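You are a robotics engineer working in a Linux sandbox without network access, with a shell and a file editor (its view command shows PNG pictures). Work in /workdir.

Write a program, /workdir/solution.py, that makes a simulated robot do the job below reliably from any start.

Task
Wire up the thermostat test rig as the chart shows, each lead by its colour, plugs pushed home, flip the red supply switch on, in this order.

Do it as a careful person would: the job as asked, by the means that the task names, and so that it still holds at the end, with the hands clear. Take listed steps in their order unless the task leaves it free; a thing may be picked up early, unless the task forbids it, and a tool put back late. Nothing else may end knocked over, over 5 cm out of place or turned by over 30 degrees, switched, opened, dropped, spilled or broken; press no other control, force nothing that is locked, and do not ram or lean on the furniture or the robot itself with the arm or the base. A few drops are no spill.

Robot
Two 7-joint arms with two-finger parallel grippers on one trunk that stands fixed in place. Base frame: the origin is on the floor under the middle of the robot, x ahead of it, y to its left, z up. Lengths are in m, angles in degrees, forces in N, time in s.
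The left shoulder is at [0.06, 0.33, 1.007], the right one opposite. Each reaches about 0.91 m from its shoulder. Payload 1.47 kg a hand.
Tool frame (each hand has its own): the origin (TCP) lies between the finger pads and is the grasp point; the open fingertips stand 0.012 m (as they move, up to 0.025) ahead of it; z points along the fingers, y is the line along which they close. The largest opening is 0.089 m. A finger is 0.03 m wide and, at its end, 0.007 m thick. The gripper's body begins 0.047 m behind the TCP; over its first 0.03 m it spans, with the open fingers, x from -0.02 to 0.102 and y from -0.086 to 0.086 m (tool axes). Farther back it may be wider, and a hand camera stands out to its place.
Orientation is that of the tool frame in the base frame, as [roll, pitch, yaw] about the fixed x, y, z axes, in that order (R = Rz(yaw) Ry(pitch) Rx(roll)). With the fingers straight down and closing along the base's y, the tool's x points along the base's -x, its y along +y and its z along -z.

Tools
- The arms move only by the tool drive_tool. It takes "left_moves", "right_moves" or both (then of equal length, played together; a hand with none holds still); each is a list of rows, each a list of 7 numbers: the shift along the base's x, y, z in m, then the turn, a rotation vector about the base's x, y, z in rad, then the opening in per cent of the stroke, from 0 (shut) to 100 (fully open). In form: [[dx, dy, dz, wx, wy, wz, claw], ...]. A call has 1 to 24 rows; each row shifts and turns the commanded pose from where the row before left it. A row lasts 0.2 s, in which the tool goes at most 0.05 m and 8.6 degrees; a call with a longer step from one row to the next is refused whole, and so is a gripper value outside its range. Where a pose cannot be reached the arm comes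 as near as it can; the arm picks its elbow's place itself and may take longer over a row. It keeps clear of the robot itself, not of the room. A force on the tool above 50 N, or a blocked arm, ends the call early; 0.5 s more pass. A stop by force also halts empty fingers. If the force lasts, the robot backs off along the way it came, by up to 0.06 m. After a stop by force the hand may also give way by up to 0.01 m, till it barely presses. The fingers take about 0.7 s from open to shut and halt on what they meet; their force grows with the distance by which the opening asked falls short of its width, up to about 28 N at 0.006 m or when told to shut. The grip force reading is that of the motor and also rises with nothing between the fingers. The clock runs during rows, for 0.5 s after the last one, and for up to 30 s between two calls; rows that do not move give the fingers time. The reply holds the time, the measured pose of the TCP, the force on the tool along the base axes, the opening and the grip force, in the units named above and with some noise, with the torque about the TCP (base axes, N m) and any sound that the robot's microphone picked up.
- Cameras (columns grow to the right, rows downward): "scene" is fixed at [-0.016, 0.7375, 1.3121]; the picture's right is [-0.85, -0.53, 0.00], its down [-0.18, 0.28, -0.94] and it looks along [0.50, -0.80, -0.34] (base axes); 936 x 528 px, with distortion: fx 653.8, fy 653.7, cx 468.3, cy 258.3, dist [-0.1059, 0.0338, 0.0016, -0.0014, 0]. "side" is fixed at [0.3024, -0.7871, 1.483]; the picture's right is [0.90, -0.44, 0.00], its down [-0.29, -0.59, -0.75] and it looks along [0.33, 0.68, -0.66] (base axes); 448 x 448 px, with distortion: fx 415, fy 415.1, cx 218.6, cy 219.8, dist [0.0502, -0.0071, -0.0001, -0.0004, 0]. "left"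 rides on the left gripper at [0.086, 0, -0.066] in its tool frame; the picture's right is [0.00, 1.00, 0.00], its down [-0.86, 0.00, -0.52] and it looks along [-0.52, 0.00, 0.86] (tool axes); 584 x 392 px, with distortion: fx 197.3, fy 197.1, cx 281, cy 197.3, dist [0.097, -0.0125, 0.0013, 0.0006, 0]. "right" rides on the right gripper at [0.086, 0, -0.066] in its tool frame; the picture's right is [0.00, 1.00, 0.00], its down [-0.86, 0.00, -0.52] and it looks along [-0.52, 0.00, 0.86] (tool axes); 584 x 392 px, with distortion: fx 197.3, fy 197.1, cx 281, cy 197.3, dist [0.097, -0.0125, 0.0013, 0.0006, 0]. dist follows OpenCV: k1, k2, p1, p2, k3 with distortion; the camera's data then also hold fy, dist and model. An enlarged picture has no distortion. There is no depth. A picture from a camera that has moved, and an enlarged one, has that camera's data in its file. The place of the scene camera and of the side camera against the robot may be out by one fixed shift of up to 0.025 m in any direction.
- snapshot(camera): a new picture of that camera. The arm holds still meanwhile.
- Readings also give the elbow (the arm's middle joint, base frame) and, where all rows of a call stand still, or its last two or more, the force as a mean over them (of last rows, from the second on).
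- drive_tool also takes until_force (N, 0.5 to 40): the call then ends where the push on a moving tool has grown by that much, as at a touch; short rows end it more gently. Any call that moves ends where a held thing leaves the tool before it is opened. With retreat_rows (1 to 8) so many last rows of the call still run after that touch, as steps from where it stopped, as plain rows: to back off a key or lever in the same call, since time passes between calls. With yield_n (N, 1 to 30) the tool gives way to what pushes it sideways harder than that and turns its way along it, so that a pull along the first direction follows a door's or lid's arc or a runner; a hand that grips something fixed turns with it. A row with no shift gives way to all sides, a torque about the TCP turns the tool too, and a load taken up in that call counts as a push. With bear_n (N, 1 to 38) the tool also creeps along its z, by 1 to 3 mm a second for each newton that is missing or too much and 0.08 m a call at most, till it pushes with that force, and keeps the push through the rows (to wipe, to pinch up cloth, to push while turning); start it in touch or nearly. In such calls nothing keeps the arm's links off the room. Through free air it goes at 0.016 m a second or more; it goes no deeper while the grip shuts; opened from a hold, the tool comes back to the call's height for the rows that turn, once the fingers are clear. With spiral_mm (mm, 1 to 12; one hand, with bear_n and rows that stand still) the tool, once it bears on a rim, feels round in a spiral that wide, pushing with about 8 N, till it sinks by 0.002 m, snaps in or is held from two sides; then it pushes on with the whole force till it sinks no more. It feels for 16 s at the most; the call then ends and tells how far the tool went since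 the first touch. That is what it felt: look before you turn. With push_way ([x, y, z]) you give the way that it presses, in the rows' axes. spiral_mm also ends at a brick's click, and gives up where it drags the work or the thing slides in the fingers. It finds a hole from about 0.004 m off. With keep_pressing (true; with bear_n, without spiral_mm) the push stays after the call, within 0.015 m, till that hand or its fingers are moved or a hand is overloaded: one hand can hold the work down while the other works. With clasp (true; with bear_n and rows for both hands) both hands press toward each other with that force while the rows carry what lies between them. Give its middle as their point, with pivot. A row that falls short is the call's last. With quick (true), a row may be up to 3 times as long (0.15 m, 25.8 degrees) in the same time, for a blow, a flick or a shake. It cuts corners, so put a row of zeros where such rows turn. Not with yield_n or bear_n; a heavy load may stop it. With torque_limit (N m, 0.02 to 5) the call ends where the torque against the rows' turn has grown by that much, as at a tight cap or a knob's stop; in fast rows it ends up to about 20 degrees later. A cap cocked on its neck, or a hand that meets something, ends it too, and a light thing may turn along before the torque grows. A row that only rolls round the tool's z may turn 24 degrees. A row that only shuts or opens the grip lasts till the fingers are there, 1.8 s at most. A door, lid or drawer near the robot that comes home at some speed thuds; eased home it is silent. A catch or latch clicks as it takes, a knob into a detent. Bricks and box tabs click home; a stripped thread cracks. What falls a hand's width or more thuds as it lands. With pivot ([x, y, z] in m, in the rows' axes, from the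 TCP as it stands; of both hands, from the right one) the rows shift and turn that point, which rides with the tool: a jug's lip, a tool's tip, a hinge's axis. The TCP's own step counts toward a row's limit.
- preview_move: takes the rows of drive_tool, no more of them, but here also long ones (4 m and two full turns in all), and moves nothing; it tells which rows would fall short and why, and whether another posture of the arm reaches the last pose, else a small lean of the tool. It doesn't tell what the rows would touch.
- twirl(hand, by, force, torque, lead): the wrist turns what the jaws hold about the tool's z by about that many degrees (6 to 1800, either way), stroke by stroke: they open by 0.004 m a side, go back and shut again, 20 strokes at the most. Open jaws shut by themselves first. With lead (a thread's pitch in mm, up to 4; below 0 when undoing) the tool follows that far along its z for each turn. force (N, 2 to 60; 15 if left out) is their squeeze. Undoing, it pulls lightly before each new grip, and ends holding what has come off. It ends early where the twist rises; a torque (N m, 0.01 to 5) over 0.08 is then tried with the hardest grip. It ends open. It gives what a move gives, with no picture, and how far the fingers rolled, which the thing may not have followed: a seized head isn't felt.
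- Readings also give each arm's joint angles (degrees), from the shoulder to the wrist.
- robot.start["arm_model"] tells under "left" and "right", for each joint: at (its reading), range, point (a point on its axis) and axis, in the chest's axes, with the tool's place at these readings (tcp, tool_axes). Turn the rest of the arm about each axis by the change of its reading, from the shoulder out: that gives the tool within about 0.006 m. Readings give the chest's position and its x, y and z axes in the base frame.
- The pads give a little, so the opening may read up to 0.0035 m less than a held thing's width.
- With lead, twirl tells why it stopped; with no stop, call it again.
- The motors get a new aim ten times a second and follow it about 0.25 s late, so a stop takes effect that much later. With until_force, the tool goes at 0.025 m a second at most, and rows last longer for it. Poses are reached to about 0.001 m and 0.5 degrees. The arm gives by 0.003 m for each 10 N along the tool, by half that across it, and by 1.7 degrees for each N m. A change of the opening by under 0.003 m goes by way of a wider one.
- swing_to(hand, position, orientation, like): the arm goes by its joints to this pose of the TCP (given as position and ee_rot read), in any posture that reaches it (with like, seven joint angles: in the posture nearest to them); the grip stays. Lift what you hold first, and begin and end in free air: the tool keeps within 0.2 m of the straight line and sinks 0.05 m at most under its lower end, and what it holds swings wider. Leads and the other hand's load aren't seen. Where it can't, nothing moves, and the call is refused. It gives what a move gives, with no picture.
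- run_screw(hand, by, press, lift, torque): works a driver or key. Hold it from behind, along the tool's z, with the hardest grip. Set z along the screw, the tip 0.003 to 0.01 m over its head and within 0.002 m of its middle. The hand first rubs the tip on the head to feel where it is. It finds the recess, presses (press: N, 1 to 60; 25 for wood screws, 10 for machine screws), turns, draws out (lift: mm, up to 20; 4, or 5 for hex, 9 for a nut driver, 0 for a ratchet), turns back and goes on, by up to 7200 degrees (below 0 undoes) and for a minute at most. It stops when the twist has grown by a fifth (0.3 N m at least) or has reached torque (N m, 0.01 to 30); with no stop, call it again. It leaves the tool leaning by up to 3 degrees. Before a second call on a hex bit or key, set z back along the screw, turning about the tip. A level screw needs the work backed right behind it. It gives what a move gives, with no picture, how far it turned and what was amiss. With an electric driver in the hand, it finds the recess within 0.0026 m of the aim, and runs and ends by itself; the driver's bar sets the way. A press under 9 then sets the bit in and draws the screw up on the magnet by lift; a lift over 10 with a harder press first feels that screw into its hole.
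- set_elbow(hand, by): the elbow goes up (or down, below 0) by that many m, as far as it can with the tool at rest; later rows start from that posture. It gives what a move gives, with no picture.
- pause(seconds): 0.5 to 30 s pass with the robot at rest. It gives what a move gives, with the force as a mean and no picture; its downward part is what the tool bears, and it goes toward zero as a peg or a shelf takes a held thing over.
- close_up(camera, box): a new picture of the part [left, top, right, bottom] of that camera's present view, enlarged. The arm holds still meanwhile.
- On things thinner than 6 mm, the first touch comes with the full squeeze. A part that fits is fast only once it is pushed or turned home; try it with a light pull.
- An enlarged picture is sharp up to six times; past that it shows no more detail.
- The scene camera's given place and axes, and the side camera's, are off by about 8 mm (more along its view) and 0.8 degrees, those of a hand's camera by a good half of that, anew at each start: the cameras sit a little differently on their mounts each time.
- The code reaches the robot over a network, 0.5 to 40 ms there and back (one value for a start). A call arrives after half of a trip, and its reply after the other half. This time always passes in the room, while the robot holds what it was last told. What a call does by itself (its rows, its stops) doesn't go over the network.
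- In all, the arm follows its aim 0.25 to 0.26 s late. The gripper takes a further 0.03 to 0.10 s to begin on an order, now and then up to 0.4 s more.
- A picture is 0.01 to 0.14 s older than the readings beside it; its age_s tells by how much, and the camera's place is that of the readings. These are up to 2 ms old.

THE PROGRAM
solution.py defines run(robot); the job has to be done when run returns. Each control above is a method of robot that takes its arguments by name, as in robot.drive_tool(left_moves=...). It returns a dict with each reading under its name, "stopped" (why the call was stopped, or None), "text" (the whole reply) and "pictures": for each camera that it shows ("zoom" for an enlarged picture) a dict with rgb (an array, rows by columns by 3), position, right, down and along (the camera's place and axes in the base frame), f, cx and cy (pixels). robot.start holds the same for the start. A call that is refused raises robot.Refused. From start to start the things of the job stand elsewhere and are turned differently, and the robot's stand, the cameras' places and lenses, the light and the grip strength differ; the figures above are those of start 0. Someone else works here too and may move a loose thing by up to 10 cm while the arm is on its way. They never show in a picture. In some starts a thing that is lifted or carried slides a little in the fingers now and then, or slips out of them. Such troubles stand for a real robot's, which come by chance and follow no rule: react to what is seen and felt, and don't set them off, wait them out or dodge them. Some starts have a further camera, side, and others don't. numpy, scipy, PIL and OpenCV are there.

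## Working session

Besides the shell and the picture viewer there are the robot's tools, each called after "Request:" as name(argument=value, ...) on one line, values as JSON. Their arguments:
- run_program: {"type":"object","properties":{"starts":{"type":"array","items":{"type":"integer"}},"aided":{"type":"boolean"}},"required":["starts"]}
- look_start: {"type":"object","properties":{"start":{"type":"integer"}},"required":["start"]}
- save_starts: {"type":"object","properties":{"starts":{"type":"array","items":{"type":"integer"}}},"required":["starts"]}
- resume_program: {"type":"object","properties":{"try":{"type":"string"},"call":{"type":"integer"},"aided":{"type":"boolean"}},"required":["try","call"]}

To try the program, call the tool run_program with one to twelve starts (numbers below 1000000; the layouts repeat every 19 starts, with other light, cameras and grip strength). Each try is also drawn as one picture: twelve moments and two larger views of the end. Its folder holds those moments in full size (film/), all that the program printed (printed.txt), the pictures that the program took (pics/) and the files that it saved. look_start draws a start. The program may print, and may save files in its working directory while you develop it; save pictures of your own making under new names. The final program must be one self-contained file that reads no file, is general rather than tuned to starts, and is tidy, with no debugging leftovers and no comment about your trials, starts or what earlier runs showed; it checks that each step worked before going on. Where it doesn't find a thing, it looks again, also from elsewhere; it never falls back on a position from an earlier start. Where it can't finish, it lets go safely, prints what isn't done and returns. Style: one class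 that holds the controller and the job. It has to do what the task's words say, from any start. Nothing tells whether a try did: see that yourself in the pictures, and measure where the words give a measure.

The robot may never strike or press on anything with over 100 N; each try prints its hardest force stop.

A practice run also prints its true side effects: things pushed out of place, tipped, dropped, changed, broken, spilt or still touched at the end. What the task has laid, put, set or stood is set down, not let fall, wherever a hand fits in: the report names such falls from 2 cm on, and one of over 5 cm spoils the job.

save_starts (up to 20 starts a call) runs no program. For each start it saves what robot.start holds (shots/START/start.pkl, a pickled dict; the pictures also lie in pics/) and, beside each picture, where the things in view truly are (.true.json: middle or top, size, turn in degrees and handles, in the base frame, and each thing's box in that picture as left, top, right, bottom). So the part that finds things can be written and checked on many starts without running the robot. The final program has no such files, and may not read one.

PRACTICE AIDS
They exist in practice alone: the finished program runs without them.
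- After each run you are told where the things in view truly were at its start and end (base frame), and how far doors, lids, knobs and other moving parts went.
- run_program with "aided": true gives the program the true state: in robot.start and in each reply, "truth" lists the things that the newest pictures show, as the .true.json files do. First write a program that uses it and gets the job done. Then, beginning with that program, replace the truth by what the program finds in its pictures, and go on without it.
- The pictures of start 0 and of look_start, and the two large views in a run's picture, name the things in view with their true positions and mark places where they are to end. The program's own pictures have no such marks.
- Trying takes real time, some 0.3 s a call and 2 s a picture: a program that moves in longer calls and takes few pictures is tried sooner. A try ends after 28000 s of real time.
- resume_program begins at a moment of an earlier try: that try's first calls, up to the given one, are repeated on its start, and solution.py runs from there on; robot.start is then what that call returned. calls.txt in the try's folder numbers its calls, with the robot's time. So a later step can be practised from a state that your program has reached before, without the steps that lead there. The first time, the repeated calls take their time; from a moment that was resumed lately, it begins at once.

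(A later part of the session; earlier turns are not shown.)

```bash
cd /workdir; sed -n 480,930p core.py
```

```text
                   (0.20, -15, 18, -15), (0.24, 20, 20, 0), (0.24, 0, 10, 0), (0.21, 25, 30, 0), (0.21, -10, 30, 10)]
        for distance, yaw, pitch, lean in stances:
            poses = (self.aimed_pose(target, distance, side * yaw, pitch + more, side * lean) for more in (0, 8, 16))
            pose = next((pose for pose in poses if self.clearance(pose, STROKE) > 0.025 and pose[2] > 0.06
                         and self.reaches(hand, [pose])), None)
            if pose is not None:
                self.move(hand, pose)
                yield self.balance(self.look(hand, target, 300))

    def calibrate(self):
        """Fits the cameras' mounts and the rig's place to the sockets as both hands see them."""
        rough, values, sightings = self.rig, np.zeros(16), []
        prior = np.array(([0.006] * 3 + [0.008] * 3) * 2 + [0.02] * 3 + [3.0])

        def errors(values):
            self.mount, self.rig = dict(zip(HANDS, values[:12].reshape(2, 6))), rough + values[12:]
            misses = [(project(self.place_view(view), sockets) - pixels).ravel() / view.focal[0] / 0.0006
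                      for view, sockets, pixels in sightings]
            return np.concatenate(misses + [values / prior])

        for hand in HANDS:
            count = 0
            for view in self.socket_views(hand):
                rings = self.find_rings(view, SOCKET_Y, 0.007 if count > 1 else 0.016)
                if len(rings) >= 3:
                    count += 1
                    sightings.append((view, np.array([[0, SOCKET_Y[socket], 0] for socket in rings]),
                                      project(view, np.array(list(rings.values())))))
                    values = least_squares(errors, values, loss="soft_l1", x_scale=prior).x
                    misfit = np.median(np.abs(errors(values)))
                if count == 6:
                    break
            if count < 3 or misfit > 3:
                raise RuntimeError(f"the {hand} camera did not find the sockets")

    def chart_colours(self, view):
        """The colours of the chart's rows from the top down, or None if the view does not show them clearly."""
        heights, ys = np.arange(0.24, -0.03, -0.001), np.arange(0.22, -0.24, -0.002)
        slope = turn(0.0, 60.0)
        rgb = np.nan_to_num(sample(view, view.rgb, [0.188, 0, 0] + grid(heights, ys, [0]) @ slope.T))
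        bars = {ink: cv2.blur(likeness(rgb, ink), (55, 5)) for ink in INKS}
        column = np.argmax(sum(bar.max(axis=0) for bar in bars.values()))
        tops = {ink: bar[:, column].argmax() for ink, bar in bars.items()}
        rows = {ink: (top - min(tops.values())) * 0.001 / CHART_PITCH for ink, top in tops.items()}
        taken = {round(row): ink for ink, row in rows.items() if abs(row - round(row)) < 0.3
                 and bars[ink][tops[ink], column] > 0.25}
        if len(taken) < len(INKS) or max(taken) >= len(CHART_ROWS):
            return None
        colours = [taken.get(row, "white") for row in range(len(CHART_ROWS))]
        if colours[-1] == "white":  # white is first or last: the dark panel beside the rows tells which
            below = max(tops.values()) + round(CHART_PITCH / 0.001)
            panel = rgb[below - 8:below + 9, max(column - 65, 0):max(column - 45, 1)]
            if not panel.size or np.median(panel) > 0.55 * np.percentile(rgb, 85):
                colours = colours[-1:] + colours[:-1]
        return colours

    def read_chart(self):
        for hand, eye, pitch in (("right", (-0.10, -0.03, 0.24), 38), ("right", (-0.14, -0.12, 0.20), 42),
                                 ("left", (-0.12, 0.06, 0.28), 34), ("left", (-0.16, 0.10, 0.20), 42)):
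            self.make_room(hand)
            self.travel(hand, self.eye_pose(eye, 0.0, pitch))
            colours = self.chart_colours(self.look(hand, [0.245, -0.02, 0.10], 300))
            if colours:
                self.colour = {socket: colour for row, colour in zip(CHART_ROWS, colours) for socket in row}
                for row, colour in zip(CHART_ROWS, colours):
                    self.note(f"chart: {colour} joins {' and '.join(row)}")
                return
        raise RuntimeError("the chart could not be read")

    def partner(self, socket):
        """The socket for the other end of the same lead."""
        return next(other for row in CHART_ROWS if socket in row for other in row if other != socket)

    def side(self, socket):
        """1 for the left socket of a lead, -1 for the right one."""
        return 1 if SOCKET_Y[socket] > SOCKET_Y[self.partner(socket)] else -1

    # ---------------------------------------------------------------- fitting a plug's model

    def outline(self, plug, eye):
        """Points on a plug's silhouette and the ways outward from them, in the plug's own frame."""
        eye = plug.axes.T @ (eye - plug.centre)
        inner, points, ways = BODY - ROUNDING, [], []
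        tail = np.outer(np.linspace(-0.034, -0.015, 12), [1, 0, 0]) - eye
        for along, first, second in product(range(3), (-1, 1), (-1, 1)):
            i, j = (along + 1) % 3, (along + 2) % 3
            if (first * eye[i] > inner[i]) == (second * eye[j] > inner[j]):
                continue
            edge = np.zeros((14, 3))
            edge[:, along] = np.linspace(-1, 1, len(edge)) * (inner[along] + 0.0004)
            edge[:, i], edge[:, j] = first * inner[i], second * inner[j]
            way = unit(np.cross(edge[0] - eye, np.eye(3)[along]))
            way *= np.sign(way[i] * first + way[j] * second)
            edge += ROUNDING * way
            free = length(np.cross(unit(edge - eye)[:, None], tail)).min(axis=1) > 0.0038
            points += list(edge[free])
            ways += [way] * int(free.sum())
        return np.array(points), np.array(ways)

    def fit_plug(self, guess, views, spread, ranges=(0.003, 0.002, 0.0012, 0.001)):
        """Moves a plug's model till its outline lies on its edges in the views.

        spread tells how far the guess may be out along and about its own axes. The result's support is
        the share of the outline that is borne out, in the view where that is least; its end_support is
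        that share on the plug's two ends.
        """
        plug = Record(**vars(guess))
        spread = np.r_[spread[:3], np.radians(spread[3:])]
        white = guess.colour == "white"
        images = [likeness(view.rgb, guess.colour) for view in views]
        if white:
            top = guess.centre + grid(np.linspace(-0.014, 0.014, 9), [-0.003, 0, 0.003], [0.004]) @ guess.axes.T
            images = [image * 2 / np.nanmax(sample(view, image, top), initial=40) for view, image in zip(views, images)]
        for reach in ranges:
            offsets = np.arange(-reach, reach + 1e-6, 0.0001)
            slopes, misses, seen, origin = [], [], [], []
            for number, (view, image) in enumerate(zip(views, images)):
                points, ways = self.outline(plug, view.eye)
                lines = plug.centre + (points[:, None] + ways[:, None] * offsets[:, None]) @ plug.axes.T
                blur = max(0.00025, 0.6 * length(plug.centre - view.eye) / view.focal[0]) / 0.0001
                fall = -gaussian_filter1d(np.nan_to_num(sample(view, image, lines)), blur, order=1, mode="nearest")
                if white:
                    fall = np.maximum(fall, -0.6 * fall)
                best = np.argmax(fall * (1 - 0.4 * (offsets / reach) ** 2), axis=1)
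                slopes.append(np.hstack([ways, np.cross(points, ways)]))
                misses.append(offsets[best])
                seen.append(fall[np.arange(len(best)), best] * blur > (0.025 if white else 0.04))
                origin.append(np.full(len(best), number))
            slopes, misses, seen, origin = map(np.concatenate, (slopes, misses, seen, origin))
            strayed = np.r_[plug.axes.T @ (plug.centre - guess.centre),
                            Rotation.from_matrix(guess.axes.T @ plug.axes).as_rotvec()]
            weights = seen / 0.001 ** 2
            for _ in range(8):
                normal = slopes.T @ (slopes * weights[:, None]) + np.diag(spread ** -2.0)
                change = np.linalg.solve(normal, slopes.T @ (weights * misses) - strayed / spread ** 2)
                left = misses - slopes @ change
                weights = seen / 0.0005 ** 2 / (1 + (left / (reach / 4)) ** 2)
            plug.centre = plug.centre + plug.axes @ change[:3]
            plug.axes = plug.axes @ Rotation.from_rotvec(change[3:]).as_matrix()
        borne = seen & (np.abs(left) < 0.0006)
        ends = np.abs(slopes[:, 0]) > 0.3
        plug.support = min(borne[origin == number].mean() for number in range(len(views)))
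        plug.end_support = borne[ends].sum() / max(ends.sum(), 1)
        plug.heading = np.degrees(np.arctan2(plug.axes[1, 0], plug.axes[0, 0]))
        plug.rise = np.degrees(np.arcsin(plug.axes[2, 0]))
        return plug

    def search_plug(self, guess, views, spread, along, across=0):
        """The best of the fits that begin up to so many steps of 4 mm along the plug's axis and across it."""
        shifts = 0.004 * np.array(list(product(range(-along, along + 1), range(-across, across + 1))))
        fits = [self.fit_plug(Record(colour=guess.colour, centre=guess.centre + guess.axes[:, :2] @ shift,
                                     axes=guess.axes), views, spread) for shift in shifts]
        return max(fits, key=lambda plug: plug.support + plug.end_support - 15 * length(plug.centre - guess.centre))

    def is_reversed(self, plug, view):
        """Whether the view shows more of a plug's colour where its pin should be than where its boot should."""
        spots = plug.centre + grid([-0.02, 0.0, 0.02], [-0.0015, 0.0, 0.0015], [0.002]) @ plug.axes.T
        boot, body, pin = sample(view, likeness(view.rgb, plug.colour), spots).mean(axis=1)
        return pin - boot > 0.15 * body

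    # ---------------------------------------------------------------- surveying the table

    def map_leads(self, views):
        """For each colour, a map of where a left and a right view from one place show it over the table."""
        left, right = (sample(view, view.rgb, grid(MAP_X, MAP_Y, [LYING_Z])) for view in views)
        rgb = np.where((MAP_Y > views[0].eye[1])[:, None], left, right)
        rgb = np.where(np.isfinite(rgb), rgb, np.fmax(left, right))
        rgb = np.where(np.isfinite(rgb), rgb, np.nanmedian(rgb))
        maps, sheen = {}, np.interp(np.median(rgb[70:300, 100:700]), [150, 240], [0.25, 0.48])
        for ink in INKS:
            own = likeness(rgb, ink, sheen)
            board = cv2.morphologyEx(own, cv2.MORPH_OPEN, np.ones((1, 101), np.uint8)) * (MAP_X > -0.022)[:, None]
            bench = cv2.morphologyEx(own, cv2.MORPH_OPEN, np.ones((71, 1), np.uint8)) * (MAP_Y < -0.34)
            ground = np.max([background(255 * own) / 255, board, bench], axis=0)
            maps[ink] = np.clip((own - 1.3 * ground) / np.maximum(1 - ground, 0.3), 0, 1)
        neutral, table = likeness(rgb, "white"), background(rgb.mean(axis=-1))
        inked = cv2.dilate(np.max(list(maps.values()), axis=0), np.ones((7, 7), np.uint8)) > 0.4
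        grey = np.where(inked, np.maximum(neutral, table), neutral)
        ridge = cv2.morphologyEx(grey, cv2.MORPH_TOPHAT, cv2.getStructuringElement(cv2.MORPH_ELLIPSE, (21, 21)))
        rise = np.clip(255 - table, 0, 0.25 * table)
        brighter = (neutral - np.maximum(table, 0.85 * np.median(table)) - 0.25 * rise + 4) / (0.5 * rise + 3)
        maps["white"] = np.clip(np.minimum(brighter, ridge / (0.5 * rise + 12) - 0.2), 0, 1).astype(np.float32)
        return maps

    def spot_plugs(self, maps, colour):
        """Places and headings on the maps that look like a plug of that colour, the likeliest first."""
        own = maps[colour]
        hopeful = np.maximum(own, 0.55 * np.max([maps[other] for other in COLOURS if other != colour], axis=0))
        crowd = cv2.blur(own, (9, 9))
        cells = np.argwhere(cv2.dilate(crowd, np.ones((9, 9), np.uint8))[::2, ::2] > 0.6) * 2
        if not len(cells):
            return []
        cells = cells[np.argsort(-crowd[tuple(cells.T)])[:4000]]

        def mean(image, axes, us, vs):
            spots = (cells[:, None] + (grid(us, vs, [0]).reshape(-1, 3) @ axes.T)[:, :2])[..., ::-1].astype(np.float32)
            return cv2.remap(image, spots, None, cv2.INTER_LINEAR).mean(axis=1)

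        headings, scores = np.arange(-180, 180, 7.5), []
        for axes in map(turn, headings):
            scores.append(mean(hopeful, axes, np.linspace(-13, 13, 9), [-4.5, -2, 2, 4.5])
                          - 0.7 * mean(own, axes, np.linspace(-15, 15, 7), [-12, -10, 10, 12])
                          - 0.5 * mean(own, axes, [20, 23, 27, 32], [-4, 0, 4])
                          - 0.3 * mean(own, axes, [-21, -24], [-7, 7])
                          + 0.4 * mean(hopeful, axes, [-19, -22, -25, -29], [-1, 1]))
        scores, found = np.array(scores), []
        while len(found) < 4 and scores.max() > 0.75:
            way, cell = np.unravel_index(scores.argmax(), scores.shape)
            found.append(Record(colour=colour, centre=np.array([MAP_X[cells[cell, 0]], MAP_Y[cells[cell, 1]], LYING_Z]),
                                axes=turn(headings[way]), score=scores.max(), beyond=0.0))
            scores[:, length(cells - cells[cell]) < 22] = 0
        return found

    def trace_cable(self, maps, colour, start, goals):
        """Follows a lead over the maps for its whole length, keeping the likeliest courses at each step.

        The start and each of the goals at which it may end have a centre, a heading out of the lead and the
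        length of lead beyond them. Returns points 2 mm apart, and the goal that was reached or None.
        """
        step, bends = 0.006, np.radians([0, -6, 6, -14, 14, -25, 25, -40, 40, -60, 60])
        hidden = np.max([maps[other] for other in COLOURS if other != colour], axis=0)
        evidence = cv2.GaussianBlur(np.maximum(maps[colour], 0.55 * hidden), (0, 0), 0.8)
        angles = np.radians(start.heading + 180) + np.linspace(-0.5, 0.5, 5).repeat(5)
        paths = (start.centre[:2] + np.tile(np.linspace(-0.004, 0.004, 5), 5)[:, None]
                 * turn(start.heading)[:2, 1])[:, None]
        costs, endings = np.zeros(len(paths)), []
        for run in start.beyond + np.arange(step, LEAD + 0.04, step):
            parents = np.arange(len(paths)).repeat(len(bends))
            angles = (angles[:, None] + bends).ravel()
            strides = step * np.column_stack([np.cos(angles), np.sin(angles)])
            tips = paths[parents, -1] + strides
            misfit = 1 - (map_values(evidence, tips) + map_values(evidence, tips - strides / 2)) / 2
            misfit = np.where(outside(tips, TABLE) > 0, np.minimum(misfit, 0.5), misfit)
            costs = (costs[:, None] + 1.2 * bends ** 2).ravel() + misfit
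            order = np.argsort(costs)
            cells = np.column_stack([tips / 0.003, angles % (2 * np.pi) / 0.25]).round() @ [1e6, 1e2, 1]
            kept = order[np.sort(np.unique(cells[order], return_index=True)[1])[:500]]
            paths, angles = np.concatenate([paths[parents[kept]], tips[kept, None]], axis=1), angles[kept]
            costs = costs[kept] + 0.7 * (length(paths[:, :-4] - paths[:, -1:]) < 0.004).any(axis=1)
            if abs(run - LEAD) <= step / 2:
                endings.append((costs.min() + 9, paths[costs.argmin()], None))
            for goal in goals:
                total = (costs + ((run + goal.beyond - LEAD) / 0.035) ** 2
                         + (length(paths[:, -1] - goal.centre[:2]) / 0.005) ** 2
                         + (wrap(np.degrees(angles) - goal.heading) / 35) ** 2)
                endings.append((total.min(), paths[total.argmin()], goal))
        _, path, goal = min(endings, key=lambda ending: ending[0])
        marks = np.arange(0, len(path) - 1, 0.002 / step)
        line = np.column_stack([np.interp(marks, np.arange(len(path)), values) for values in path.T])
        line = gaussian_filter1d(line, 2.0, axis=0, mode="nearest")
        return np.column_stack([line, np.full(len(line), LYING_Z)]), goal

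    def find_lead(self, colour, views, maps):
        """A lead as the maps show it: the line of its cable, the loose plugs at its ends and points all over its top.

        The line begins at a socket if the lead is plugged in. track is that line as it lies on the map,
        and shown tells how well the lead's own colour is seen along it.
        """
        eye, own = views[0].eye, maps[colour]
        sockets = [socket for socket in ORDER if socket in self.filled and self.colour[socket] == colour]
        boots = [Record(centre=at_height(eye, np.array([-0.045, SOCKET_Y[socket], 0.0]), LYING_Z), heading=0.0,
                        beyond=0.03) for socket in sockets]
        fits = [self.fit_plug(guess, [views[int(guess.centre[1] < eye[1])]], [0.004, 0.004, 0.0007, 3, 2, 10])
                for guess in (self.spot_plugs(maps, colour) if len(sockets) < 2 else [])]
        plugs = [plug for plug in fits if plug.support > 0.3 and not outside(plug.centre, TABLE) > 0.02
                 and all(length(plug.centre - boot.centre) > 0.025 for boot in boots)]
        plugs.sort(key=lambda plug: -plug.score - plug.support)
        lead = Record(colour=colour, sockets=sockets, plugs=[None, None], line=None, points=map_points(own > 0.5))
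        if not boots + plugs:
            lead.points = at_height(eye, lead.points, TABLE_Z + CABLE)
            return lead
        start, *goals = boots + plugs
        line, goal = self.trace_cable(maps, colour, start, goals)
        goal = goal or next((plug for plug in plugs if plug is not start and plug.support > 0.7), None)
        lead.plugs = [None if sockets else start, goal if len(sockets) < 2 else None]
        along = np.arange(len(line)) * 0.002
        from_socket = np.min([np.full(len(line), DROOP), *[along, along[::-1]][:len(sockets)]], axis=0)
        lift = (-TABLE_Z - CABLE / 2) * (1 + np.cos(np.pi * from_socket / DROOP)) / 2
        apart, nearest = cKDTree(line).query(lead.points)
        on_line = apart < 0.018
        heights = TABLE_Z + CABLE + lift[nearest] * on_line
        lead.points = at_height(eye, lead.points, heights)[on_line | (colour != "white")]
        for plug in filter(None, lead.plugs):
            lead.points[self.over(plug, lead.points, 0.001), 2] = LYING_Z + BODY[2]
        lead.line = at_height(eye, line, TABLE_Z + CABLE / 2 + lift)
        lead.track, lead.shown = line, map_values(own, line)
        return lead

    def passes_under(self, lead, other):
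        """For each point of a lead's line, whether the other lead crosses on top of it there."""
        apart, nearest = cKDTree(other.track).query(lead.track)
        return (apart < 0.0035) & (lead.shown < np.minimum(0.85, other.shown[nearest]))

    def over(self, plug, points, margin):
        """Which of the points lie on a plug's footprint."""
        return (np.abs((points - plug.centre) @ turn(plug.heading))[:, :2] < BODY[:2] + margin).all(axis=1)

    def shows_plug(self, views, socket):
        """Whether a survey's views show the colour of its lead where the plug in a socket would be."""
        view, colour = views[int(SOCKET_Y[socket] < views[0].eye[1])], self.colour[socket]
        image = likeness(view.rgb, colour, 0.4)
        top = grid(np.linspace(-0.026, -0.008, 8), SOCKET_Y[socket] + np.array([-0.002, 0, 0.002]), [0.004])
        return np.median(np.nan_to_num(sample(view, image, top))) > (0.8 * np.median(image) if colour == "white" else 0.4)

    def survey(self, hand, attempt):
        """Looks down on the table, from another place at each attempt. Returns the leads by colour."""
        eye, pitch = VANTAGES[attempt % len(VANTAGES)]
        self.make_room(hand)
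        self.travel(hand, self.eye_pose(eye, 5.0 * HANDS[hand], pitch))
        views = [self.balance(self.look(hand, [-0.185, -0.02 + 0.19 * side, LYING_Z], 325)) for side in (1, -1)]
        for socket in sorted(self.filled):
            if not self.shows_plug(views, socket):
                self.inspect(socket)
        maps = self.map_leads(views)
        return {colour: self.find_lead(colour, views, maps) for colour in COLOURS}

    def free_end(self, leads, socket):
        """The end of a lead that is meant for a socket.

        It has the plug (None if it is not seen), the cable's line from there on and the points of all else.
        snare tells how far along that line it is last held down by a plugged lead on the far side of the
        socket; uppermost are the sockets of loose ends that lie across it there.
        """
        lead, side = leads[self.colour[socket]], self.side(socket)
        others = [other for other in leads.values() if other is not lead]
        end = Record(socket=socket, plug=None, line=lead.line, snare=0.0, uppermost=[], tied=bool(lead.sockets),
                     clutter=np.vstack([other.points for other in others]))
        if lead.line is None:
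            return end
        way = -1 if lead.sockets or side * (lead.line[-1, 1] - lead.line[0, 1]) > 0 else 1
        end.line, end.shown, end.plug = lead.line[::way], lead.shown[::way], lead.plugs[::way][0]
        beyond = side * (end.line[:, 1] - SOCKET_Y[socket]) > 0.04
        for other in others:
            if other.sockets:
                held = np.flatnonzero(beyond & self.passes_under(lead, other)[::way])
                end.snare = max(end.snare, 0.002 * held.max(initial=0))
                if other.plugs[1] and (length(end.line[held] - other.plugs[1].centre) < 0.12).any():
                    end.uppermost.append(self.partner(other.sockets[0]))
        if end.plug:
            local = (lead.points - end.plug.centre) @ turn(end.plug.heading)
            own_loop = (np.abs(local[:, 1]) > 0.0115) & (local[:, 0] > -0.028)
            around = np.vstack([end.clutter, lead.points[own_loop]])
            around = around[length(around - end.plug.centre) < 0.09]
            on_top = self.over(end.plug, around, -0.001)
            around[on_top, 2] = np.maximum(around[on_top, 2], LYING_Z + BODY[2] + CABLE)
            end.plug.around = around
        return end

    # ---------------------------------------------------------------- planning a grip

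    def grasp_pose(self, plug, grip):
        """The tool pose at which the open fingers stand on either side of a plug."""
        pitch = np.radians(grip.pitch)
        frame = turn(plug.heading, 0.0, grip.lean)
        pose = np.array([*plug.centre, plug.heading, grip.pitch, grip.lean])
        pose[:3] += frame[:, 0] * (BODY[0] - grip.nose - TIP * np.sin(pitch) - FINGER * np.cos(pitch))
        tips = grid([-FINGER, FINGER], [-grip.gap / 2 - 0.007, grip.gap / 2 + 0.007], [TIP]).reshape(-1, 3)
        lowest = (pose[:3] + tips @ tool_axes(pose).T)[:, 2].min()
        floor = max(TABLE_Z + grip.lift, plug.centre[2] - 0.009)
        return raised(pose, (floor - lowest) / frame[2, 2])

    def judge_grip(self, plug, grip):
        """Fills in a grip's pose, the share of the plug's side that it holds and what is in its way."""
        grip.pose = self.grasp_pose(plug, grip)
        axes = tool_axes(grip.pose)
        side = grid(np.linspace(-0.014, 0.014, 15), [0], np.linspace(-0.0055, 0.0055, 12)).reshape(-1, 3)
        side = (plug.centre + side @ turn(plug.heading, 0.0, grip.lean).T - grip.pose[:3]) @ axes
        grip.hold = np.mean((np.abs(side[:, 0]) < FINGER) & (side[:, 2] < TIP))
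        x, y, z = ((plug.around - grip.pose[:3]) @ axes).T
        level = (np.abs(x) < FINGER + 0.001) & (z < TIP + 0.0003)
        pinched = level & (np.abs(y) < grip.gap / 2 + 0.002)
        trodden = level & ~pinched & (np.abs(y) < grip.gap / 2 + np.where(z < TIP - 0.006, 0.0155, 0.008))
        grip.hindrance = (3 * pinched.sum() + 0.4 * trodden.sum()) / 60.0
        grip.firm = abs(grip.lean) <= 9 and grip.hold > 0.24
        grip.cost = (grip.hindrance + 6 * max(0.0, 0.6 - grip.hold) + 0.03 * abs(grip.lean)
                     + 0.02 * abs(grip.pitch - 11) + 40 * (0.023 - grip.gap))
        return grip

    def grips(self, plug):
        """The ways to take a plug by its body that keep the hand off the rig, the best first."""
        found = []
        for pitch, gap, lift in product((5, 11, 18, 26), (0.023, 0.018), (0.001, 0.0053)):
            for lean in sorted(range(-21, 22, 3), key=abs):
                grip = Record(pitch=pitch, gap=gap, lift=lift, lean=lean, nose=0.004)
                if self.clearance(self.grasp_pose(plug, grip), gap) > 0.003:
                    found.append(self.judge_grip(plug, grip))
                    break
        return sorted((grip for grip in found if grip.hold > 0.12), key=lambda grip: grip.cost)

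    def in_hand(self, plug, pose):
        """A plug's centre and axes in the frame of the tool at that pose."""
        axes = tool_axes(pose)
        return Record(colour=plug.colour, centre=axes.T @ (plug.centre - pose[:3]), axes=axes.T @ plug.axes)

    def at_pose(self, held, pose):
        axes = tool_axes(pose)
        return Record(colour=held.colour, centre=pose[:3] + axes @ held.centre, axes=axes @ held.axes)

    def holding_pose(self, held, centre, yaw):
        """The tool pose that holds a plug level with its centre at a point."""
        pitch = np.degrees(np.arctan2(held.axes[2, 0], -held.axes[0, 0]))
        return np.array([*(centre - turn(yaw, pitch) @ DOWN @ held.centre), yaw, pitch, 0.0])

    def before(self, socket):
        """Where the centre of a plug is held with its pin a little in front of its socket."""
        return np.array([-BODY[0] - PIN[self.colour[socket]] - 0.016, SOCKET_Y[socket], 0.0])

    def way_to_grasp(self, grasp):
        """Two waypoints that lead down to a grasp: one high up, which sees it from the side, and one just above."""
        axes = turn(grasp[3])
        aside = axes[:, 1] * np.sign(axes[:2, 1] @ ([-0.17, -0.02] - grasp[:2]) + 1e-9)
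        high = self.eye_pose(grasp[:3] - 0.045 * axes[:, 0] + 0.10 * aside + [0, 0, 0.16], grasp[3], grasp[4])
        high[0] = min(high[0], -0.085)
        return [high, raised(grasp, 0.032)]

    def way_to_place(self, held, start, centre):
        """Waypoints that carry a plug from a pose to a point, low, but over the cables that leave the rig."""
        yaw, now = 360.0 * round(start[3] / 360.0), self.at_pose(held, start).centre
        low, high = sorted([now[1], centre[1]])
        crosses = any(low - 0.025 < SOCKET_Y[socket] < high + 0.025 for socket in self.filled)
        lane = min(-0.13 if crosses else -0.075, centre[0])
        lifted = raised(start, np.clip(CARRY_Z - now[2], 0.0, 0.018))
        clear = np.array([min(lifted[0], lane), lifted[1] + np.clip(centre[1] - now[1], -0.015, 0.015),
                          start[2] + CARRY_Z - now[2], *start[3:5], 0.0])
        hover = centre[0] - (0.012 if centre[2] > LYING_Z + 0.01 else 0.0)
        stations = [[lane, centre[1], CARRY_Z], [hover, centre[1], CARRY_Z], centre]
        return [lifted, clear] + [self.holding_pose(held, np.array(station), yaw) for station in stations]

    def resting_places(self, end):
        """Free places to lay a plug down pointing at the rig: near its socket, halfway there and where it is."""
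        places = grid(np.arange(-0.17, -0.05, 0.004), np.arange(*WORK_AREA[:, 1], 0.004), [LYING_Z]).reshape(-1, 3)
        crowd = crowding(end.clutter, places, 0.027) / 60.0
        ys = np.linspace(SOCKET_Y[end.socket], end.plug.centre[1], 3)
        return [places[np.argmin(crowd + 25 * length(places - [-0.08, y, LYING_Z]))] for y in ys]

    def plan(self, plug, grips, centre, onward):
        """A hand and one of the grips with which the plug gets to a point and that much farther; or None."""
        leftward = wrap(plug.heading) > 0 if abs(wrap(plug.heading)) > 20 else centre[1] > 0.1
        hands = ["left", "right"] if leftward else ["right", "left"]
        options = [(grip.cost + 0.7 * rank + 1.0 * (winding != 0), hand, winding, grip)
                   for rank, hand in enumerate(hands) for winding in (0, 360 * HANDS[hand]) for grip in grips]
        tried = set()
        for _, hand, winding, grip in sorted(options, key=lambda option: option[0]):
            grasp = grip.pose.copy()
            grasp[3] = wrap(plug.heading) + winding
            if (hand, winding, grip.pitch) in tried or not -60 < HANDS[hand] * grasp[3] < 340:
                continue
            tried.add((hand, winding, grip.pitch))
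            carry = self.way_to_place(self.in_hand(plug, grasp), grasp, centre)
            if self.reaches(hand, [*self.way_to_grasp(grasp), grasp, *carry, shifted(carry[-1], x=onward)]):
                return hand, Record(**{**vars(grip), "pose": grasp})
```

```bash
cd /workdir; sed -n 930,1393p core.py
```

```text
                return hand, Record(**{**vars(grip), "pose": grasp})
        return None

    # ---------------------------------------------------------------- taking and laying down

    def approach(self, hand, high):
        """Takes the hand to a pose over the table, turning it while it is well up."""
        pose = self.pose(hand)
        between = (pose + 3 * high) / 4
        between[2] = max(between[2], high[2] + 0.02)
        return not self.move(hand, between, high) and self.is_at(hand, high, 0.01, 5.0)

    def close_on(self, hand, grasp):
        """Lowers the open fingers to a grasp and shuts them, unless something lies under them."""
        self.move(hand, raised(grasp, 0.016))
        self.settle(hand, raised(grasp, 0.016))
        self.move(hand, grasp, step=0.002, until_force=4)
        if self.pose(hand)[2] - grasp[2] > 0.005:
            self.note("something lies under the fingers")
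            return False
        self.set_gap(hand, 0.0)
        return True

    def examine(self, hand, plug, grasp):
        """Goes to just above a grasp, looking at the plug from two sides. Returns the plug as seen, or None."""
        high, above = self.way_to_grasp(grasp)
        if not self.approach(hand, high):
            self.note("the hand did not get to the plug")
            return None
        views = [self.look(hand, plug.centre, 110)]
        if self.move(hand, shifted(raised(above, 0.03), x=-0.01), above):
            self.note("the hand was stopped on its way down")
            return None
        views.append(self.look(hand, plug.centre, 150))
        for along, across in ((1, 0), (3, 2)):
            seen = self.search_plug(plug, views, [0.004, 0.004, 0.0025, 6, 4, 8], along, across)
            if min(seen.support, seen.end_support) > 0.8:
                break
        if seen.support < 0.4 or length(seen.centre - plug.centre) > 0.017 or self.is_reversed(seen, views[0]):
            self.note(f"the {plug.colour} plug does not lie as it seemed to")
            return None
        return seen

    def take(self, hand, plug, grip):
        """Goes to a plug and grips it. Returns how it sits in the hand, or None."""
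        self.gap[hand] = grip.gap
        seen = self.examine(hand, plug, grip.pose)
        if seen is None:
            return None
        grasp = self.grasp_pose(seen, grip)
        grasp[3] = grip.pose[3] + wrap(grasp[3] - grip.pose[3])
        if self.clearance(grasp, grip.gap) < 0.0005 or not self.close_on(hand, grasp):
            return None
        if not 0.0095 < self.width(hand) < 0.0148:
            self.note(f"the fingers shut on {1000 * self.width(hand):.1f} mm, which is not a plug alone")
            self.set_gap(hand, grip.gap)
            return None
        pose = self.pose(hand)
        seen.axes = turn(pose[3], seen.rise, pose[5])
        held = self.in_hand(seen, pose)
        held.centre[1] = 0.0
        return held

    def lead_along(self, hand, *waypoints):
        """Takes a lead through the waypoints. Where it is caught, the hand gives it slack. Returns whether it got through."""
        start = self.pose(hand)
        if not self.move(hand, *waypoints, step=0.005, swing=3.0, until_force=TUG):
            return True
        if self.width(hand) > 0.001:
            self.note("the lead is caught")
            pose = self.pose(hand)
            self.move(hand, shifted(pose, *np.clip(start[:2] - pose[:2], -0.04, [0.0, 0.04])), step=0.01)
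        return False

    def carry(self, hand, held, centre):
        """Carries the held plug to just over or before a point. Returns whether it got there; else the hand is empty."""
        way = self.way_to_place(held, self.pose(hand), centre)
        arrived = self.lead_along(hand, *way[:-1])
        if self.width(hand) < 0.009:
            self.note(f"the {held.colour} plug slipped out of the fingers")
            self.let_go(hand)
            return False
        if not arrived:
            self.lower(hand)
        return arrived

    def lower(self, hand, slide=None):
        """Lowers what the hand holds till it, or the fingers, touch the table, and lets go."""
        pose = self.pose(hand)
        tips = pose[:3] + grid([-FINGER, FINGER], [-0.018, 0.018], [TIP]).reshape(-1, 3) @ tool_axes(pose).T
        self.move(hand, shifted(pose, z=TABLE_Z + 0.001 - tips[:, 2].min()), step=0.004, until_force=4)
        self.let_go(hand, slide)

    def let_go(self, hand, slide=None):
        """Opens the fingers a little and takes them up and away. A slide first takes them out of a cable's bend."""
        self.set_gap(hand, 0.019)
        if slide is not None:
            self.move(hand, shifted(self.pose(hand), *slide, 0.006), step=0.005, until_force=3)
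        self.move(hand, shifted(raised(self.pose(hand), 0.024), x=-0.004), step=0.008)

    def lay_down(self, hand, held, places):
        """Lays the held plug on the first of the places that the hand reaches, else where the hand is."""
        self.note(f"laying the {held.colour} plug down for a new grip")
        place = next((p for p in places if self.reaches(hand, self.way_to_place(held, self.pose(hand), p))), None)
        if place is None or self.carry(hand, held, place):
            self.lower(hand)

    # ---------------------------------------------------------------- bringing a plug into the open

    def dragged(self, chain, targets):
        """Where the first point of a chain ends up when its last point is drawn straight to each target."""
        links = length(np.diff(chain, axis=0))
        chains = np.repeat(chain[None], len(targets), axis=0)
        for share in np.linspace(0, 1, 17)[1:]:
            chains[:, -1] = chain[-1] + share * (targets - chain[-1])
            for i in reversed(range(len(links))):
                chains[:, i] = chains[:, i + 1] + links[i] * unit(chains[:, i] - chains[:, i + 1])
        return chains[:, 0]

    def draws(self, end):
        """Ways to bring a lead's end into the open: where to take its cable, its way there and where to draw it."""
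        line, found = end.line, []
        targets = grid(*(np.linspace(*WORK_AREA[:, i], count) for i, count in enumerate((9, 30))), [0])
        targets = targets.reshape(-1, 3)[:, :2]
        high = end.clutter[end.clutter[:, 2] > TABLE_Z + 0.03][::8, :2]
        links, tethers = length(np.diff(line, axis=0)), line[-1, :2] - targets
        for i in range(25, len(line) - 25, 5):
            spot, chord = line[i, :2], line[i + 8, :2] - line[i - 8, :2]
            if (line[i, 2] > TABLE_Z + 0.014 or length(chord) < 0.029 or 0.002 * i < end.snare + 0.02
                    or end.shown[i - 3:i + 4].mean() < 0.5 or outside(spot, WORK_AREA) > 0.045):
                continue
            pulls = targets - spot
            # A cable that turns back to its socket needs room for that, or it winds round a finger.
            slack = links[i:].sum() - length(tethers) - 0.04 * np.arccos(np.clip(unit(tethers) @ unit(chord), -1, 1))
            usable = (unit(pulls) @ unit(chord) > 0.1) & (length(pulls) > 0.03) & ((slack > 0.025) | (not end.tied))
            if not usable.any():
                continue
            goals, pulls = targets[usable], pulls[usable]
            plugs = self.dragged(line[i % 10:i + 1:10, :2], goals)
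            share = np.clip((high - spot) @ pulls.T / length(pulls) ** 2, 0, 1)
            in_way = (length(high[:, None] - spot - share[..., None] * pulls) < 0.02).any(axis=0)
            beyond = self.side(end.socket) * (plugs[:, 1] - SOCKET_Y[end.socket])
            cost = (crowding(end.clutter, spot, 0.017) / 25.0 + crowding(end.clutter, plugs, 0.023) / 60.0
                    + crowding(end.clutter, goals, 0.025) / 200.0 + 6.0 * in_way + 3.0 * length(pulls)
                    + 100 * outside(plugs, WORK_AREA) + 30 * np.maximum(beyond, 0) * (end.snare > 0)
                    + 80 * np.maximum(end.snare + 0.04 - length(plugs - line[0, :2]), 0))
            found.append((cost.min(), spot, np.degrees(np.arctan2(chord[1], chord[0])), goals[cost.argmin()]))
        return [way[1:] for way in sorted(found, key=lambda way: way[0])]

    def onto_cable(self, hand, colour, grasp):
        """A grasp shifted sideways onto the cable that the hand sees below it."""
        spot, axes = np.array([*grasp[:2], TABLE_Z + CABLE / 2]), turn(grasp[3])
        view, across = self.look(hand, spot, 130), np.arange(-0.025, 0.0251, 0.0005)
        strip = sample(view, likeness(view.rgb, colour), spot + grid(np.linspace(-0.006, 0.006, 7), across, [0]) @ axes.T)
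        profile = np.nan_to_num(strip).mean(axis=0)
        ridge = gaussian_filter1d(profile, 3) - gaussian_filter1d(profile, 12)
        return shifted(grasp, *axes[:, 1] * across[np.argmax(ridge * (1 - (across / 0.028) ** 2))])

    def shed(self, hand, origin):
        """Takes the open fingers, tips first, back toward where a draw began: a bend that clings to one drops off."""
        pose = self.pose(hand)
        way = origin - pose[:2]
        x, y = pose[:2] + way * min(0.5, 0.06 / length(way))
        z = np.interp(x, [-0.13, -0.08], [0.02, 0.036])  # over the cables that leave the rig
        ahead, aside = unit(way) @ turn(pose[3])[:2, :2]
        for tilt in (40, 25, 0):
            tipped = np.array([x, y, z, pose[3], tilt * ahead, tilt * aside])
            if self.clearance(tipped, 0.019) > 0.01 and self.reaches(hand, [tipped]):
                self.move(hand, shifted(pose, z=0.02 - pose[2]), tipped, shifted(tipped, z=0.04), step=0.012, swing=5.0)
                return

    def draw_out(self, end):
        """Takes a lead by its cable and draws its end into the open. Returns whether there was a way to try."""
        colour = self.colour[end.socket]
        for spot, heading, goal in self.draws(end)[:10] if end.line is not None else ():
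            for hand in sorted(HANDS, key=lambda hand: -HANDS[hand] * (spot[1] + goal[1] + 0.04)):
                yaw = HANDS[hand] * ((HANDS[hand] * heading + 15) % 180 - 15)
                grasp = np.array([*spot, TABLE_Z + TIP + 0.0006, yaw, 0.0, 0.0])
                drawn = np.array([*goal, *grasp[2:]])
                high = np.array([min(spot[0], -0.08), spot[1], 0.08, *grasp[3:]])
                if min(self.clearance(grasp, 0.017), self.clearance(drawn, 0.019)) > 0.003 and self.reaches(
                        hand, [high, grasp, raised(drawn, 0.04), drawn]):
                    self.note(f"drawing the {colour} lead into the open with the {hand} hand")
                    self.gap[hand] = 0.017
                    if not self.approach(hand, high):
                        return True
                    grasp = self.onto_cable(hand, colour, grasp)
                    if self.clearance(grasp, 0.017) < 0.001 or not self.close_on(hand, grasp):
                        return True
                    if 0.001 < self.width(hand) < 0.007:
                        self.lead_along(hand, raised(grasp, 0.012), raised((7 * grasp + drawn) / 8, 0.04),
                                        raised(drawn, 0.04))
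                        self.lower(hand, -0.028 * turn(heading)[:2, 0])
                        self.shed(hand, spot)
                    else:
                        self.let_go(hand)
                    return True
        return False

    def touch_pose(self, plug, hand, lean):
        """The pose at which the shut fingers, leaning away from the rig, rest on a plug with their outer edge."""
        side = HANDS[hand]
        pose = np.array([min(plug.centre[0], -0.0155), plug.centre[1], LYING_Z, 90.0 * side, 0.0, -lean * side])
        return shifted(pose, *(np.array([0.0, 0.0, BODY[2]]) - tool_axes(pose) @ [0.0, 0.007 * side, TIP]))

    def sweep(self, plug):
        """Slides a plug away from the rig under the fingertips. Returns whether there was a way to try."""
        for lean, hand in product((25, 32, 40), sorted(HANDS, key=lambda hand: -HANDS[hand] * plug.centre[1])):
            touch = self.touch_pose(plug, hand, lean)
            way = [*self.way_to_grasp(touch), touch, shifted(touch, x=-0.025)]
            if min(self.clearance(touch, 0.0), self.clearance(way[1], 0.02)) > 0.002 and self.reaches(hand, way):
                self.note(f"sliding the {plug.colour} plug away from the rig with the {hand} hand")
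                self.gap[hand] = 0.02
                seen = self.examine(hand, plug, touch)
                if seen:
                    touch = self.touch_pose(seen, hand, lean)
                    self.set_gap(hand, 0.0)
                    self.move(hand, shifted(raised(touch, 0.015), x=-0.002), shifted(touch, z=0.004), step=0.008)
                    self.settle(hand, shifted(touch, z=0.004))
                    self.move(hand, shifted(touch, z=-0.009), step=0.0007, until_force=3)
                    pose = self.pose(hand)
                    self.move(hand, pose, pose, shifted(pose, x=-0.025), step=0.002, bear_n=3, push_way=[0, 0, -1])
                    self.move(hand, raised(self.pose(hand), 0.03), step=0.01)
                return True
        return False

    # ---------------------------------------------------------------- plugging in

    def check_hold(self, hand, held):
        """Looks at the plug in the fingers. Returns the view and how it sits, or None if it has slid too far."""
        pose = self.pose(hand)
        guess = self.at_pose(held, pose)
        view = self.look(hand, guess.centre + 0.008 * guess.axes[:, 0], 130)
        seen = self.search_plug(guess, [view], [0.002, 0.001, 0.0015, 4, 4, 0.7], 1)
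        slide = length(seen.centre - guess.centre)
        tilt = np.degrees(length(seen.axes[:, 0] - guess.axes[:, 0]))
        if slide > 0.0045 or tilt > 10 or seen.support < 0.25:
            self.note(f"the {held.colour} plug has slid in the fingers")
            return view, None
        return view, self.in_hand(seen, pose) if slide > 0.0015 and seen.end_support > 0.5 else held

    def push(self, hand, distance, force):
        """Pushes the held plug toward the rig, then takes the load off. Returns whether it snapped home."""
        self.move(hand, shifted(self.pose(hand), x=distance), step=max(0.0012, distance / 23), until_force=force)
        snapped = self.heard("snap")
        load = -self.state[f"{hand}_ft_force"][0]
        if load > 4:
            self.move(hand, shifted(self.pose(hand), x=-(load - 2) / 2500))
        return snapped

    def insert(self, hand, held, socket):
        """Feeds the plug, held before its socket, into it. Returns False if it is still held and not in."""
        pin, yaw = PIN[held.colour], 360.0 * round(self.pose(hand)[3] / 360.0)
        for rise in (0.0, 0.002, -0.002):
            ready = self.holding_pose(held, self.before(socket), yaw)
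            self.move(hand, ready, step=0.008)
            self.settle(hand, ready)
            view, held = self.check_hold(hand, held)
            if held is None or not self.is_at(hand, ready):
                return False
            mouth = self.find_rings(view, [socket], 0.003).get(socket, np.array([0.0, SOCKET_Y[socket], 0.0]))
            start = self.holding_pose(held, mouth + [-BODY[0] - pin - 0.003, 0, rise], yaw)
            self.move(hand, start, step=0.008)
            self.settle(hand, start)
            snapped = self.push(hand, pin + 0.013, 15)
            entered = self.at_pose(held, self.pose(hand)).centre[0] + BODY[0] + pin > 0.0035
            if entered and not snapped and self.width(hand) > 0.009:
                snapped = self.push(hand, 0.012, 22)
            if snapped:
                self.home.add(socket)
            if snapped or entered or self.width(hand) < 0.009:
                return True
            self.move(hand, shifted(self.pose(hand), x=-0.012), step=0.006)
        return False

    def seating_view(self, socket):
        return self.eye_pose(np.array([-0.13, SOCKET_Y[socket], 0.145]), 0.0, 15.0)

    def seating(self, hand, socket):
        """Looks at a socket from above and notes whether it has a plug, fully in. Returns that plug, or None."""
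        guess = Record(colour=self.colour[socket], centre=np.array([-BODY[0], SOCKET_Y[socket], 0.0]), axes=np.eye(3))
        pose = self.seating_view(socket)
        pose[3] = 360.0 * round(self.pose(hand)[3] / 360.0)
        self.move(hand, pose)
        plug = self.search_plug(guess, [self.look(hand, guess.centre, 100)], [0.004, 0.001, 0.0002, 10, 0.5, 2], 2)
        present = plug.support > 0.4 and abs(plug.centre[1] - guess.centre[1]) < 0.003
        _, depth = self.seat.setdefault(socket, (hand, plug.centre[0]))
        stands_out = plug.centre[0] < max(guess.centre[0] - SEATED, depth - CREEP) and plug.end_support > 0.4
        (self.filled.add if present else self.filled.discard)(socket)
        if not present or stands_out or socket not in self.home:
            self.home.discard(socket)
            del self.seat[socket]
        return plug if present else None

    def press_home(self, hand, plug, socket):
        """Grips a plug that sits in its socket anew, farther back, and pushes it home."""
        grasps = (self.grasp_pose(plug, Record(pitch=pitch, gap=0.019, lift=0.001, lean=0, nose=0.008))
                  for pitch in (8, 18, 28))
        grasp = next((g for g in grasps if self.reaches(hand, [raised(g, 0.04), g, shifted(g, x=0.02)])), None)
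        if grasp is None:
            return
        self.note(f"pressing the plug in {socket} home")
        self.gap[hand] = 0.019
        if self.move(hand, raised(grasp, 0.04)) or not self.close_on(hand, grasp):
            return
        standoff = -BODY[0] - plug.centre[0]
        if self.width(hand) > 0.009 and (self.push(hand, standoff + 0.013, 22) or standoff < SEATED):
            self.home.add(socket)
        self.let_go(hand)

    def inspect(self, socket):
        """Looks at a socket, with the hand that filled it or the nearer one, and presses its plug home if need be."""
        nearer = "left" if SOCKET_Y[socket] + self.rig[1] > 0 else "right"
        hand = self.seat[socket][0] if socket in self.seat else nearer
        self.make_room(hand)
        if self.pose(hand)[2] > 0.14 or abs(self.pose(hand)[3]) > 30:
            self.travel(hand, shifted(self.seating_view(socket), x=-0.09, z=0.05))
        plug = self.seating(hand, socket)
        if plug is None:
            self.note(f"there is no plug in {socket}")
        elif socket not in self.home:
            self.press_home(hand, plug, socket)
            self.seating(hand, socket)

    def next_end(self, socket):
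        """The end that is meant for a socket, or first the loose end of another plugged lead.

        That is one that lies across it, or one too near the rig for a firm grip, whose cable more loops would cover.
        """
        leads = self.survey("left" if self.side(socket) > 0 else "right", self.tries[socket])
        end = self.free_end(leads, socket)
        loose = [self.free_end(leads, other) for other in ORDER
                 if other not in self.filled and self.partner(other) in self.filled and self.tries[other] < 3]
        across = [other for other in loose if other.socket in end.uppermost and not other.snare]
        cramped = [other for other in loose if other.plug and not any(grip.firm for grip in self.grips(other.plug))]
        return [*across, *cramped, end][0]

    def work_on(self, end):
        """Does the next thing that brings a socket its plug: plugging it in, or first making that possible."""
        socket, colour, tries = end.socket, self.colour[end.socket], self.tries[end.socket]
        if end.plug is None:
            self.note(f"the {colour} plug for {socket} is not in sight")
            if tries > 0:
                self.draw_out(end)
            return
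        # Fingers that lean far tend to ride over the plug as they shut.
        grips = [grip for grip in self.grips(end.plug) if abs(grip.lean) <= (18 if tries < 6 else 21)]
        free = [grip for grip in grips if grip.hindrance < 2.0 + 0.5 * tries]
        balked = length(self.balked.pop(socket, np.inf) - end.plug.centre) < 0.012
        if not grips and tries % 2 and self.sweep(end.plug):
            return
        if (not free or balked or (end.snare > 0 and tries < 5)) and self.draw_out(end):
            return
        grips, places = free or grips[:4], self.resting_places(end)
        planned = self.plan(end.plug, [grip for grip in grips if grip.firm], self.before(socket), 0.045)
        direct = planned is not None
        for place in places:
            planned = planned or self.plan(end.plug, grips, place, 0.0)
        if planned is None:
            self.note(f"no hand reaches the {colour} plug")
            if not (end.plug.centre[0] > WORK_AREA[1, 0] and self.sweep(end.plug)):
                self.draw_out(end)
            return
        hand, grip = planned
        self.note(f"taking the {colour} plug for {socket} with the {hand} hand")
        held = self.take(hand, end.plug, grip)
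        if held is None:
            self.balked[socket] = end.plug.centre
        elif not direct or self.width(hand) > 0.0131:
            self.lay_down(hand, held, places)
        elif self.carry(hand, held, self.before(socket)):
            if not self.insert(hand, held, socket):
                self.lay_down(hand, held, places)
                return
            self.let_go(hand)
            self.seating(hand, socket)
            if socket in self.home:
                self.note(f"the {colour} plug is home in {socket}")

    def wire_up(self):
        """Fills all sockets, and looks them over till none needs more work. Returns whether all plugs are home."""
        for _ in range(55):
            waiting = [socket for socket in ORDER if socket not in self.home]
            if not waiting:
                seats = dict(self.seat)
                for socket in sorted(SOCKET_Y, key=lambda socket: seats[socket][0]):
                    self.inspect(socket)
                if self.seat == seats:
                    break
                continue
            socket = min(waiting, key=lambda socket: self.tries[socket] // 8)
            if self.tries[socket] >= 16:
                break
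            if socket in self.filled:
                self.inspect(socket)
            else:
                end = self.next_end(socket)
                socket = end.socket
                self.work_on(end)
            self.tries[socket] += 1
        return len(self.home) == len(SOCKET_Y)

    # ---------------------------------------------------------------- the switch

    def lamp_lit(self, view):
        """Whether the supply's lamp, a dark spot on its lid while off, is brighter than the lid."""
        span = np.linspace(-0.008, 0.008, 33)
        lid = np.nan_to_num(sample(view, view.rgb[..., 1].copy(), LAMP + grid(span, span, [0])))
        return cv2.blur(lid, (7, 7))[9:-9, 9:-9].min() > 0.8 * np.median(lid) > 0

    def switch_on(self):
        """Presses the rocker's far half down with the shut fingers, till its lamp is lit."""
        for hand, pitch in (("left", 24), ("left", 36), ("right", 24), ("left", 45), ("right", 40)):
            press = np.array([*(ROCKER_ON - turn(0.0, pitch) @ DOWN @ [FINGER, 0, TIP]), 0.0, pitch, 0.0])
            lookout = self.aimed_pose(ROCKER_ON, 0.19, 15.0 * HANDS[hand], pitch - 6)
            self.make_room(hand)
            self.travel(hand, shifted(lookout, x=-0.08, z=0.03))
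            if not self.reaches(hand, [lookout, shifted(press, z=0.03), shifted(press, z=-0.008)]):
                continue
            self.gap[hand] = 0.0
            self.move(hand, lookout, shifted(press, z=0.03), rest=2)
            self.move(hand, shifted(press, z=0.007), step=0.01)
            self.settle(hand, shifted(press, z=0.007))
            self.move(hand, shifted(press, z=-0.007), step=0.001, until_force=7)
            self.move(hand, shifted(press, z=0.03), step=0.015)
            self.gap[hand] = STROKE
            self.move(hand, lookout)
            if self.lamp_lit(self.look(hand, LAMP, 110)):
                self.switched_on = True
                self.note("the supply is switched on")
                return

    # ---------------------------------------------------------------- the job

    def finish(self):
        """Lays down what a hand still holds, takes both hands clear and tells what is not done."""
        for hand in HANDS if self.rig.any() else ():
            try:
                if self.gap[hand] == 0.0 and self.width(hand) > 0.002:
                    self.lower(hand)
                self.park(hand)
            except self.robot.Refused as refusal:
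                self.note(f"the {hand} hand could not be parked: {refusal}")
        for socket in ORDER:
            if socket not in self.home:
                self.note(f"not done: no plug is home in {socket}")
        if not self.switched_on:
            self.note("not done: the supply is not switched on")

    def run(self):
        try:
            self.find_rig()
            self.calibrate()
            self.read_chart()
            if self.wire_up():
                self.switch_on()
        except (RuntimeError, self.robot.Refused) as error:
            self.note(f"stopping: {error}")
        finally:
            self.finish()


def run(robot):
    RigWirer(robot).run()
```

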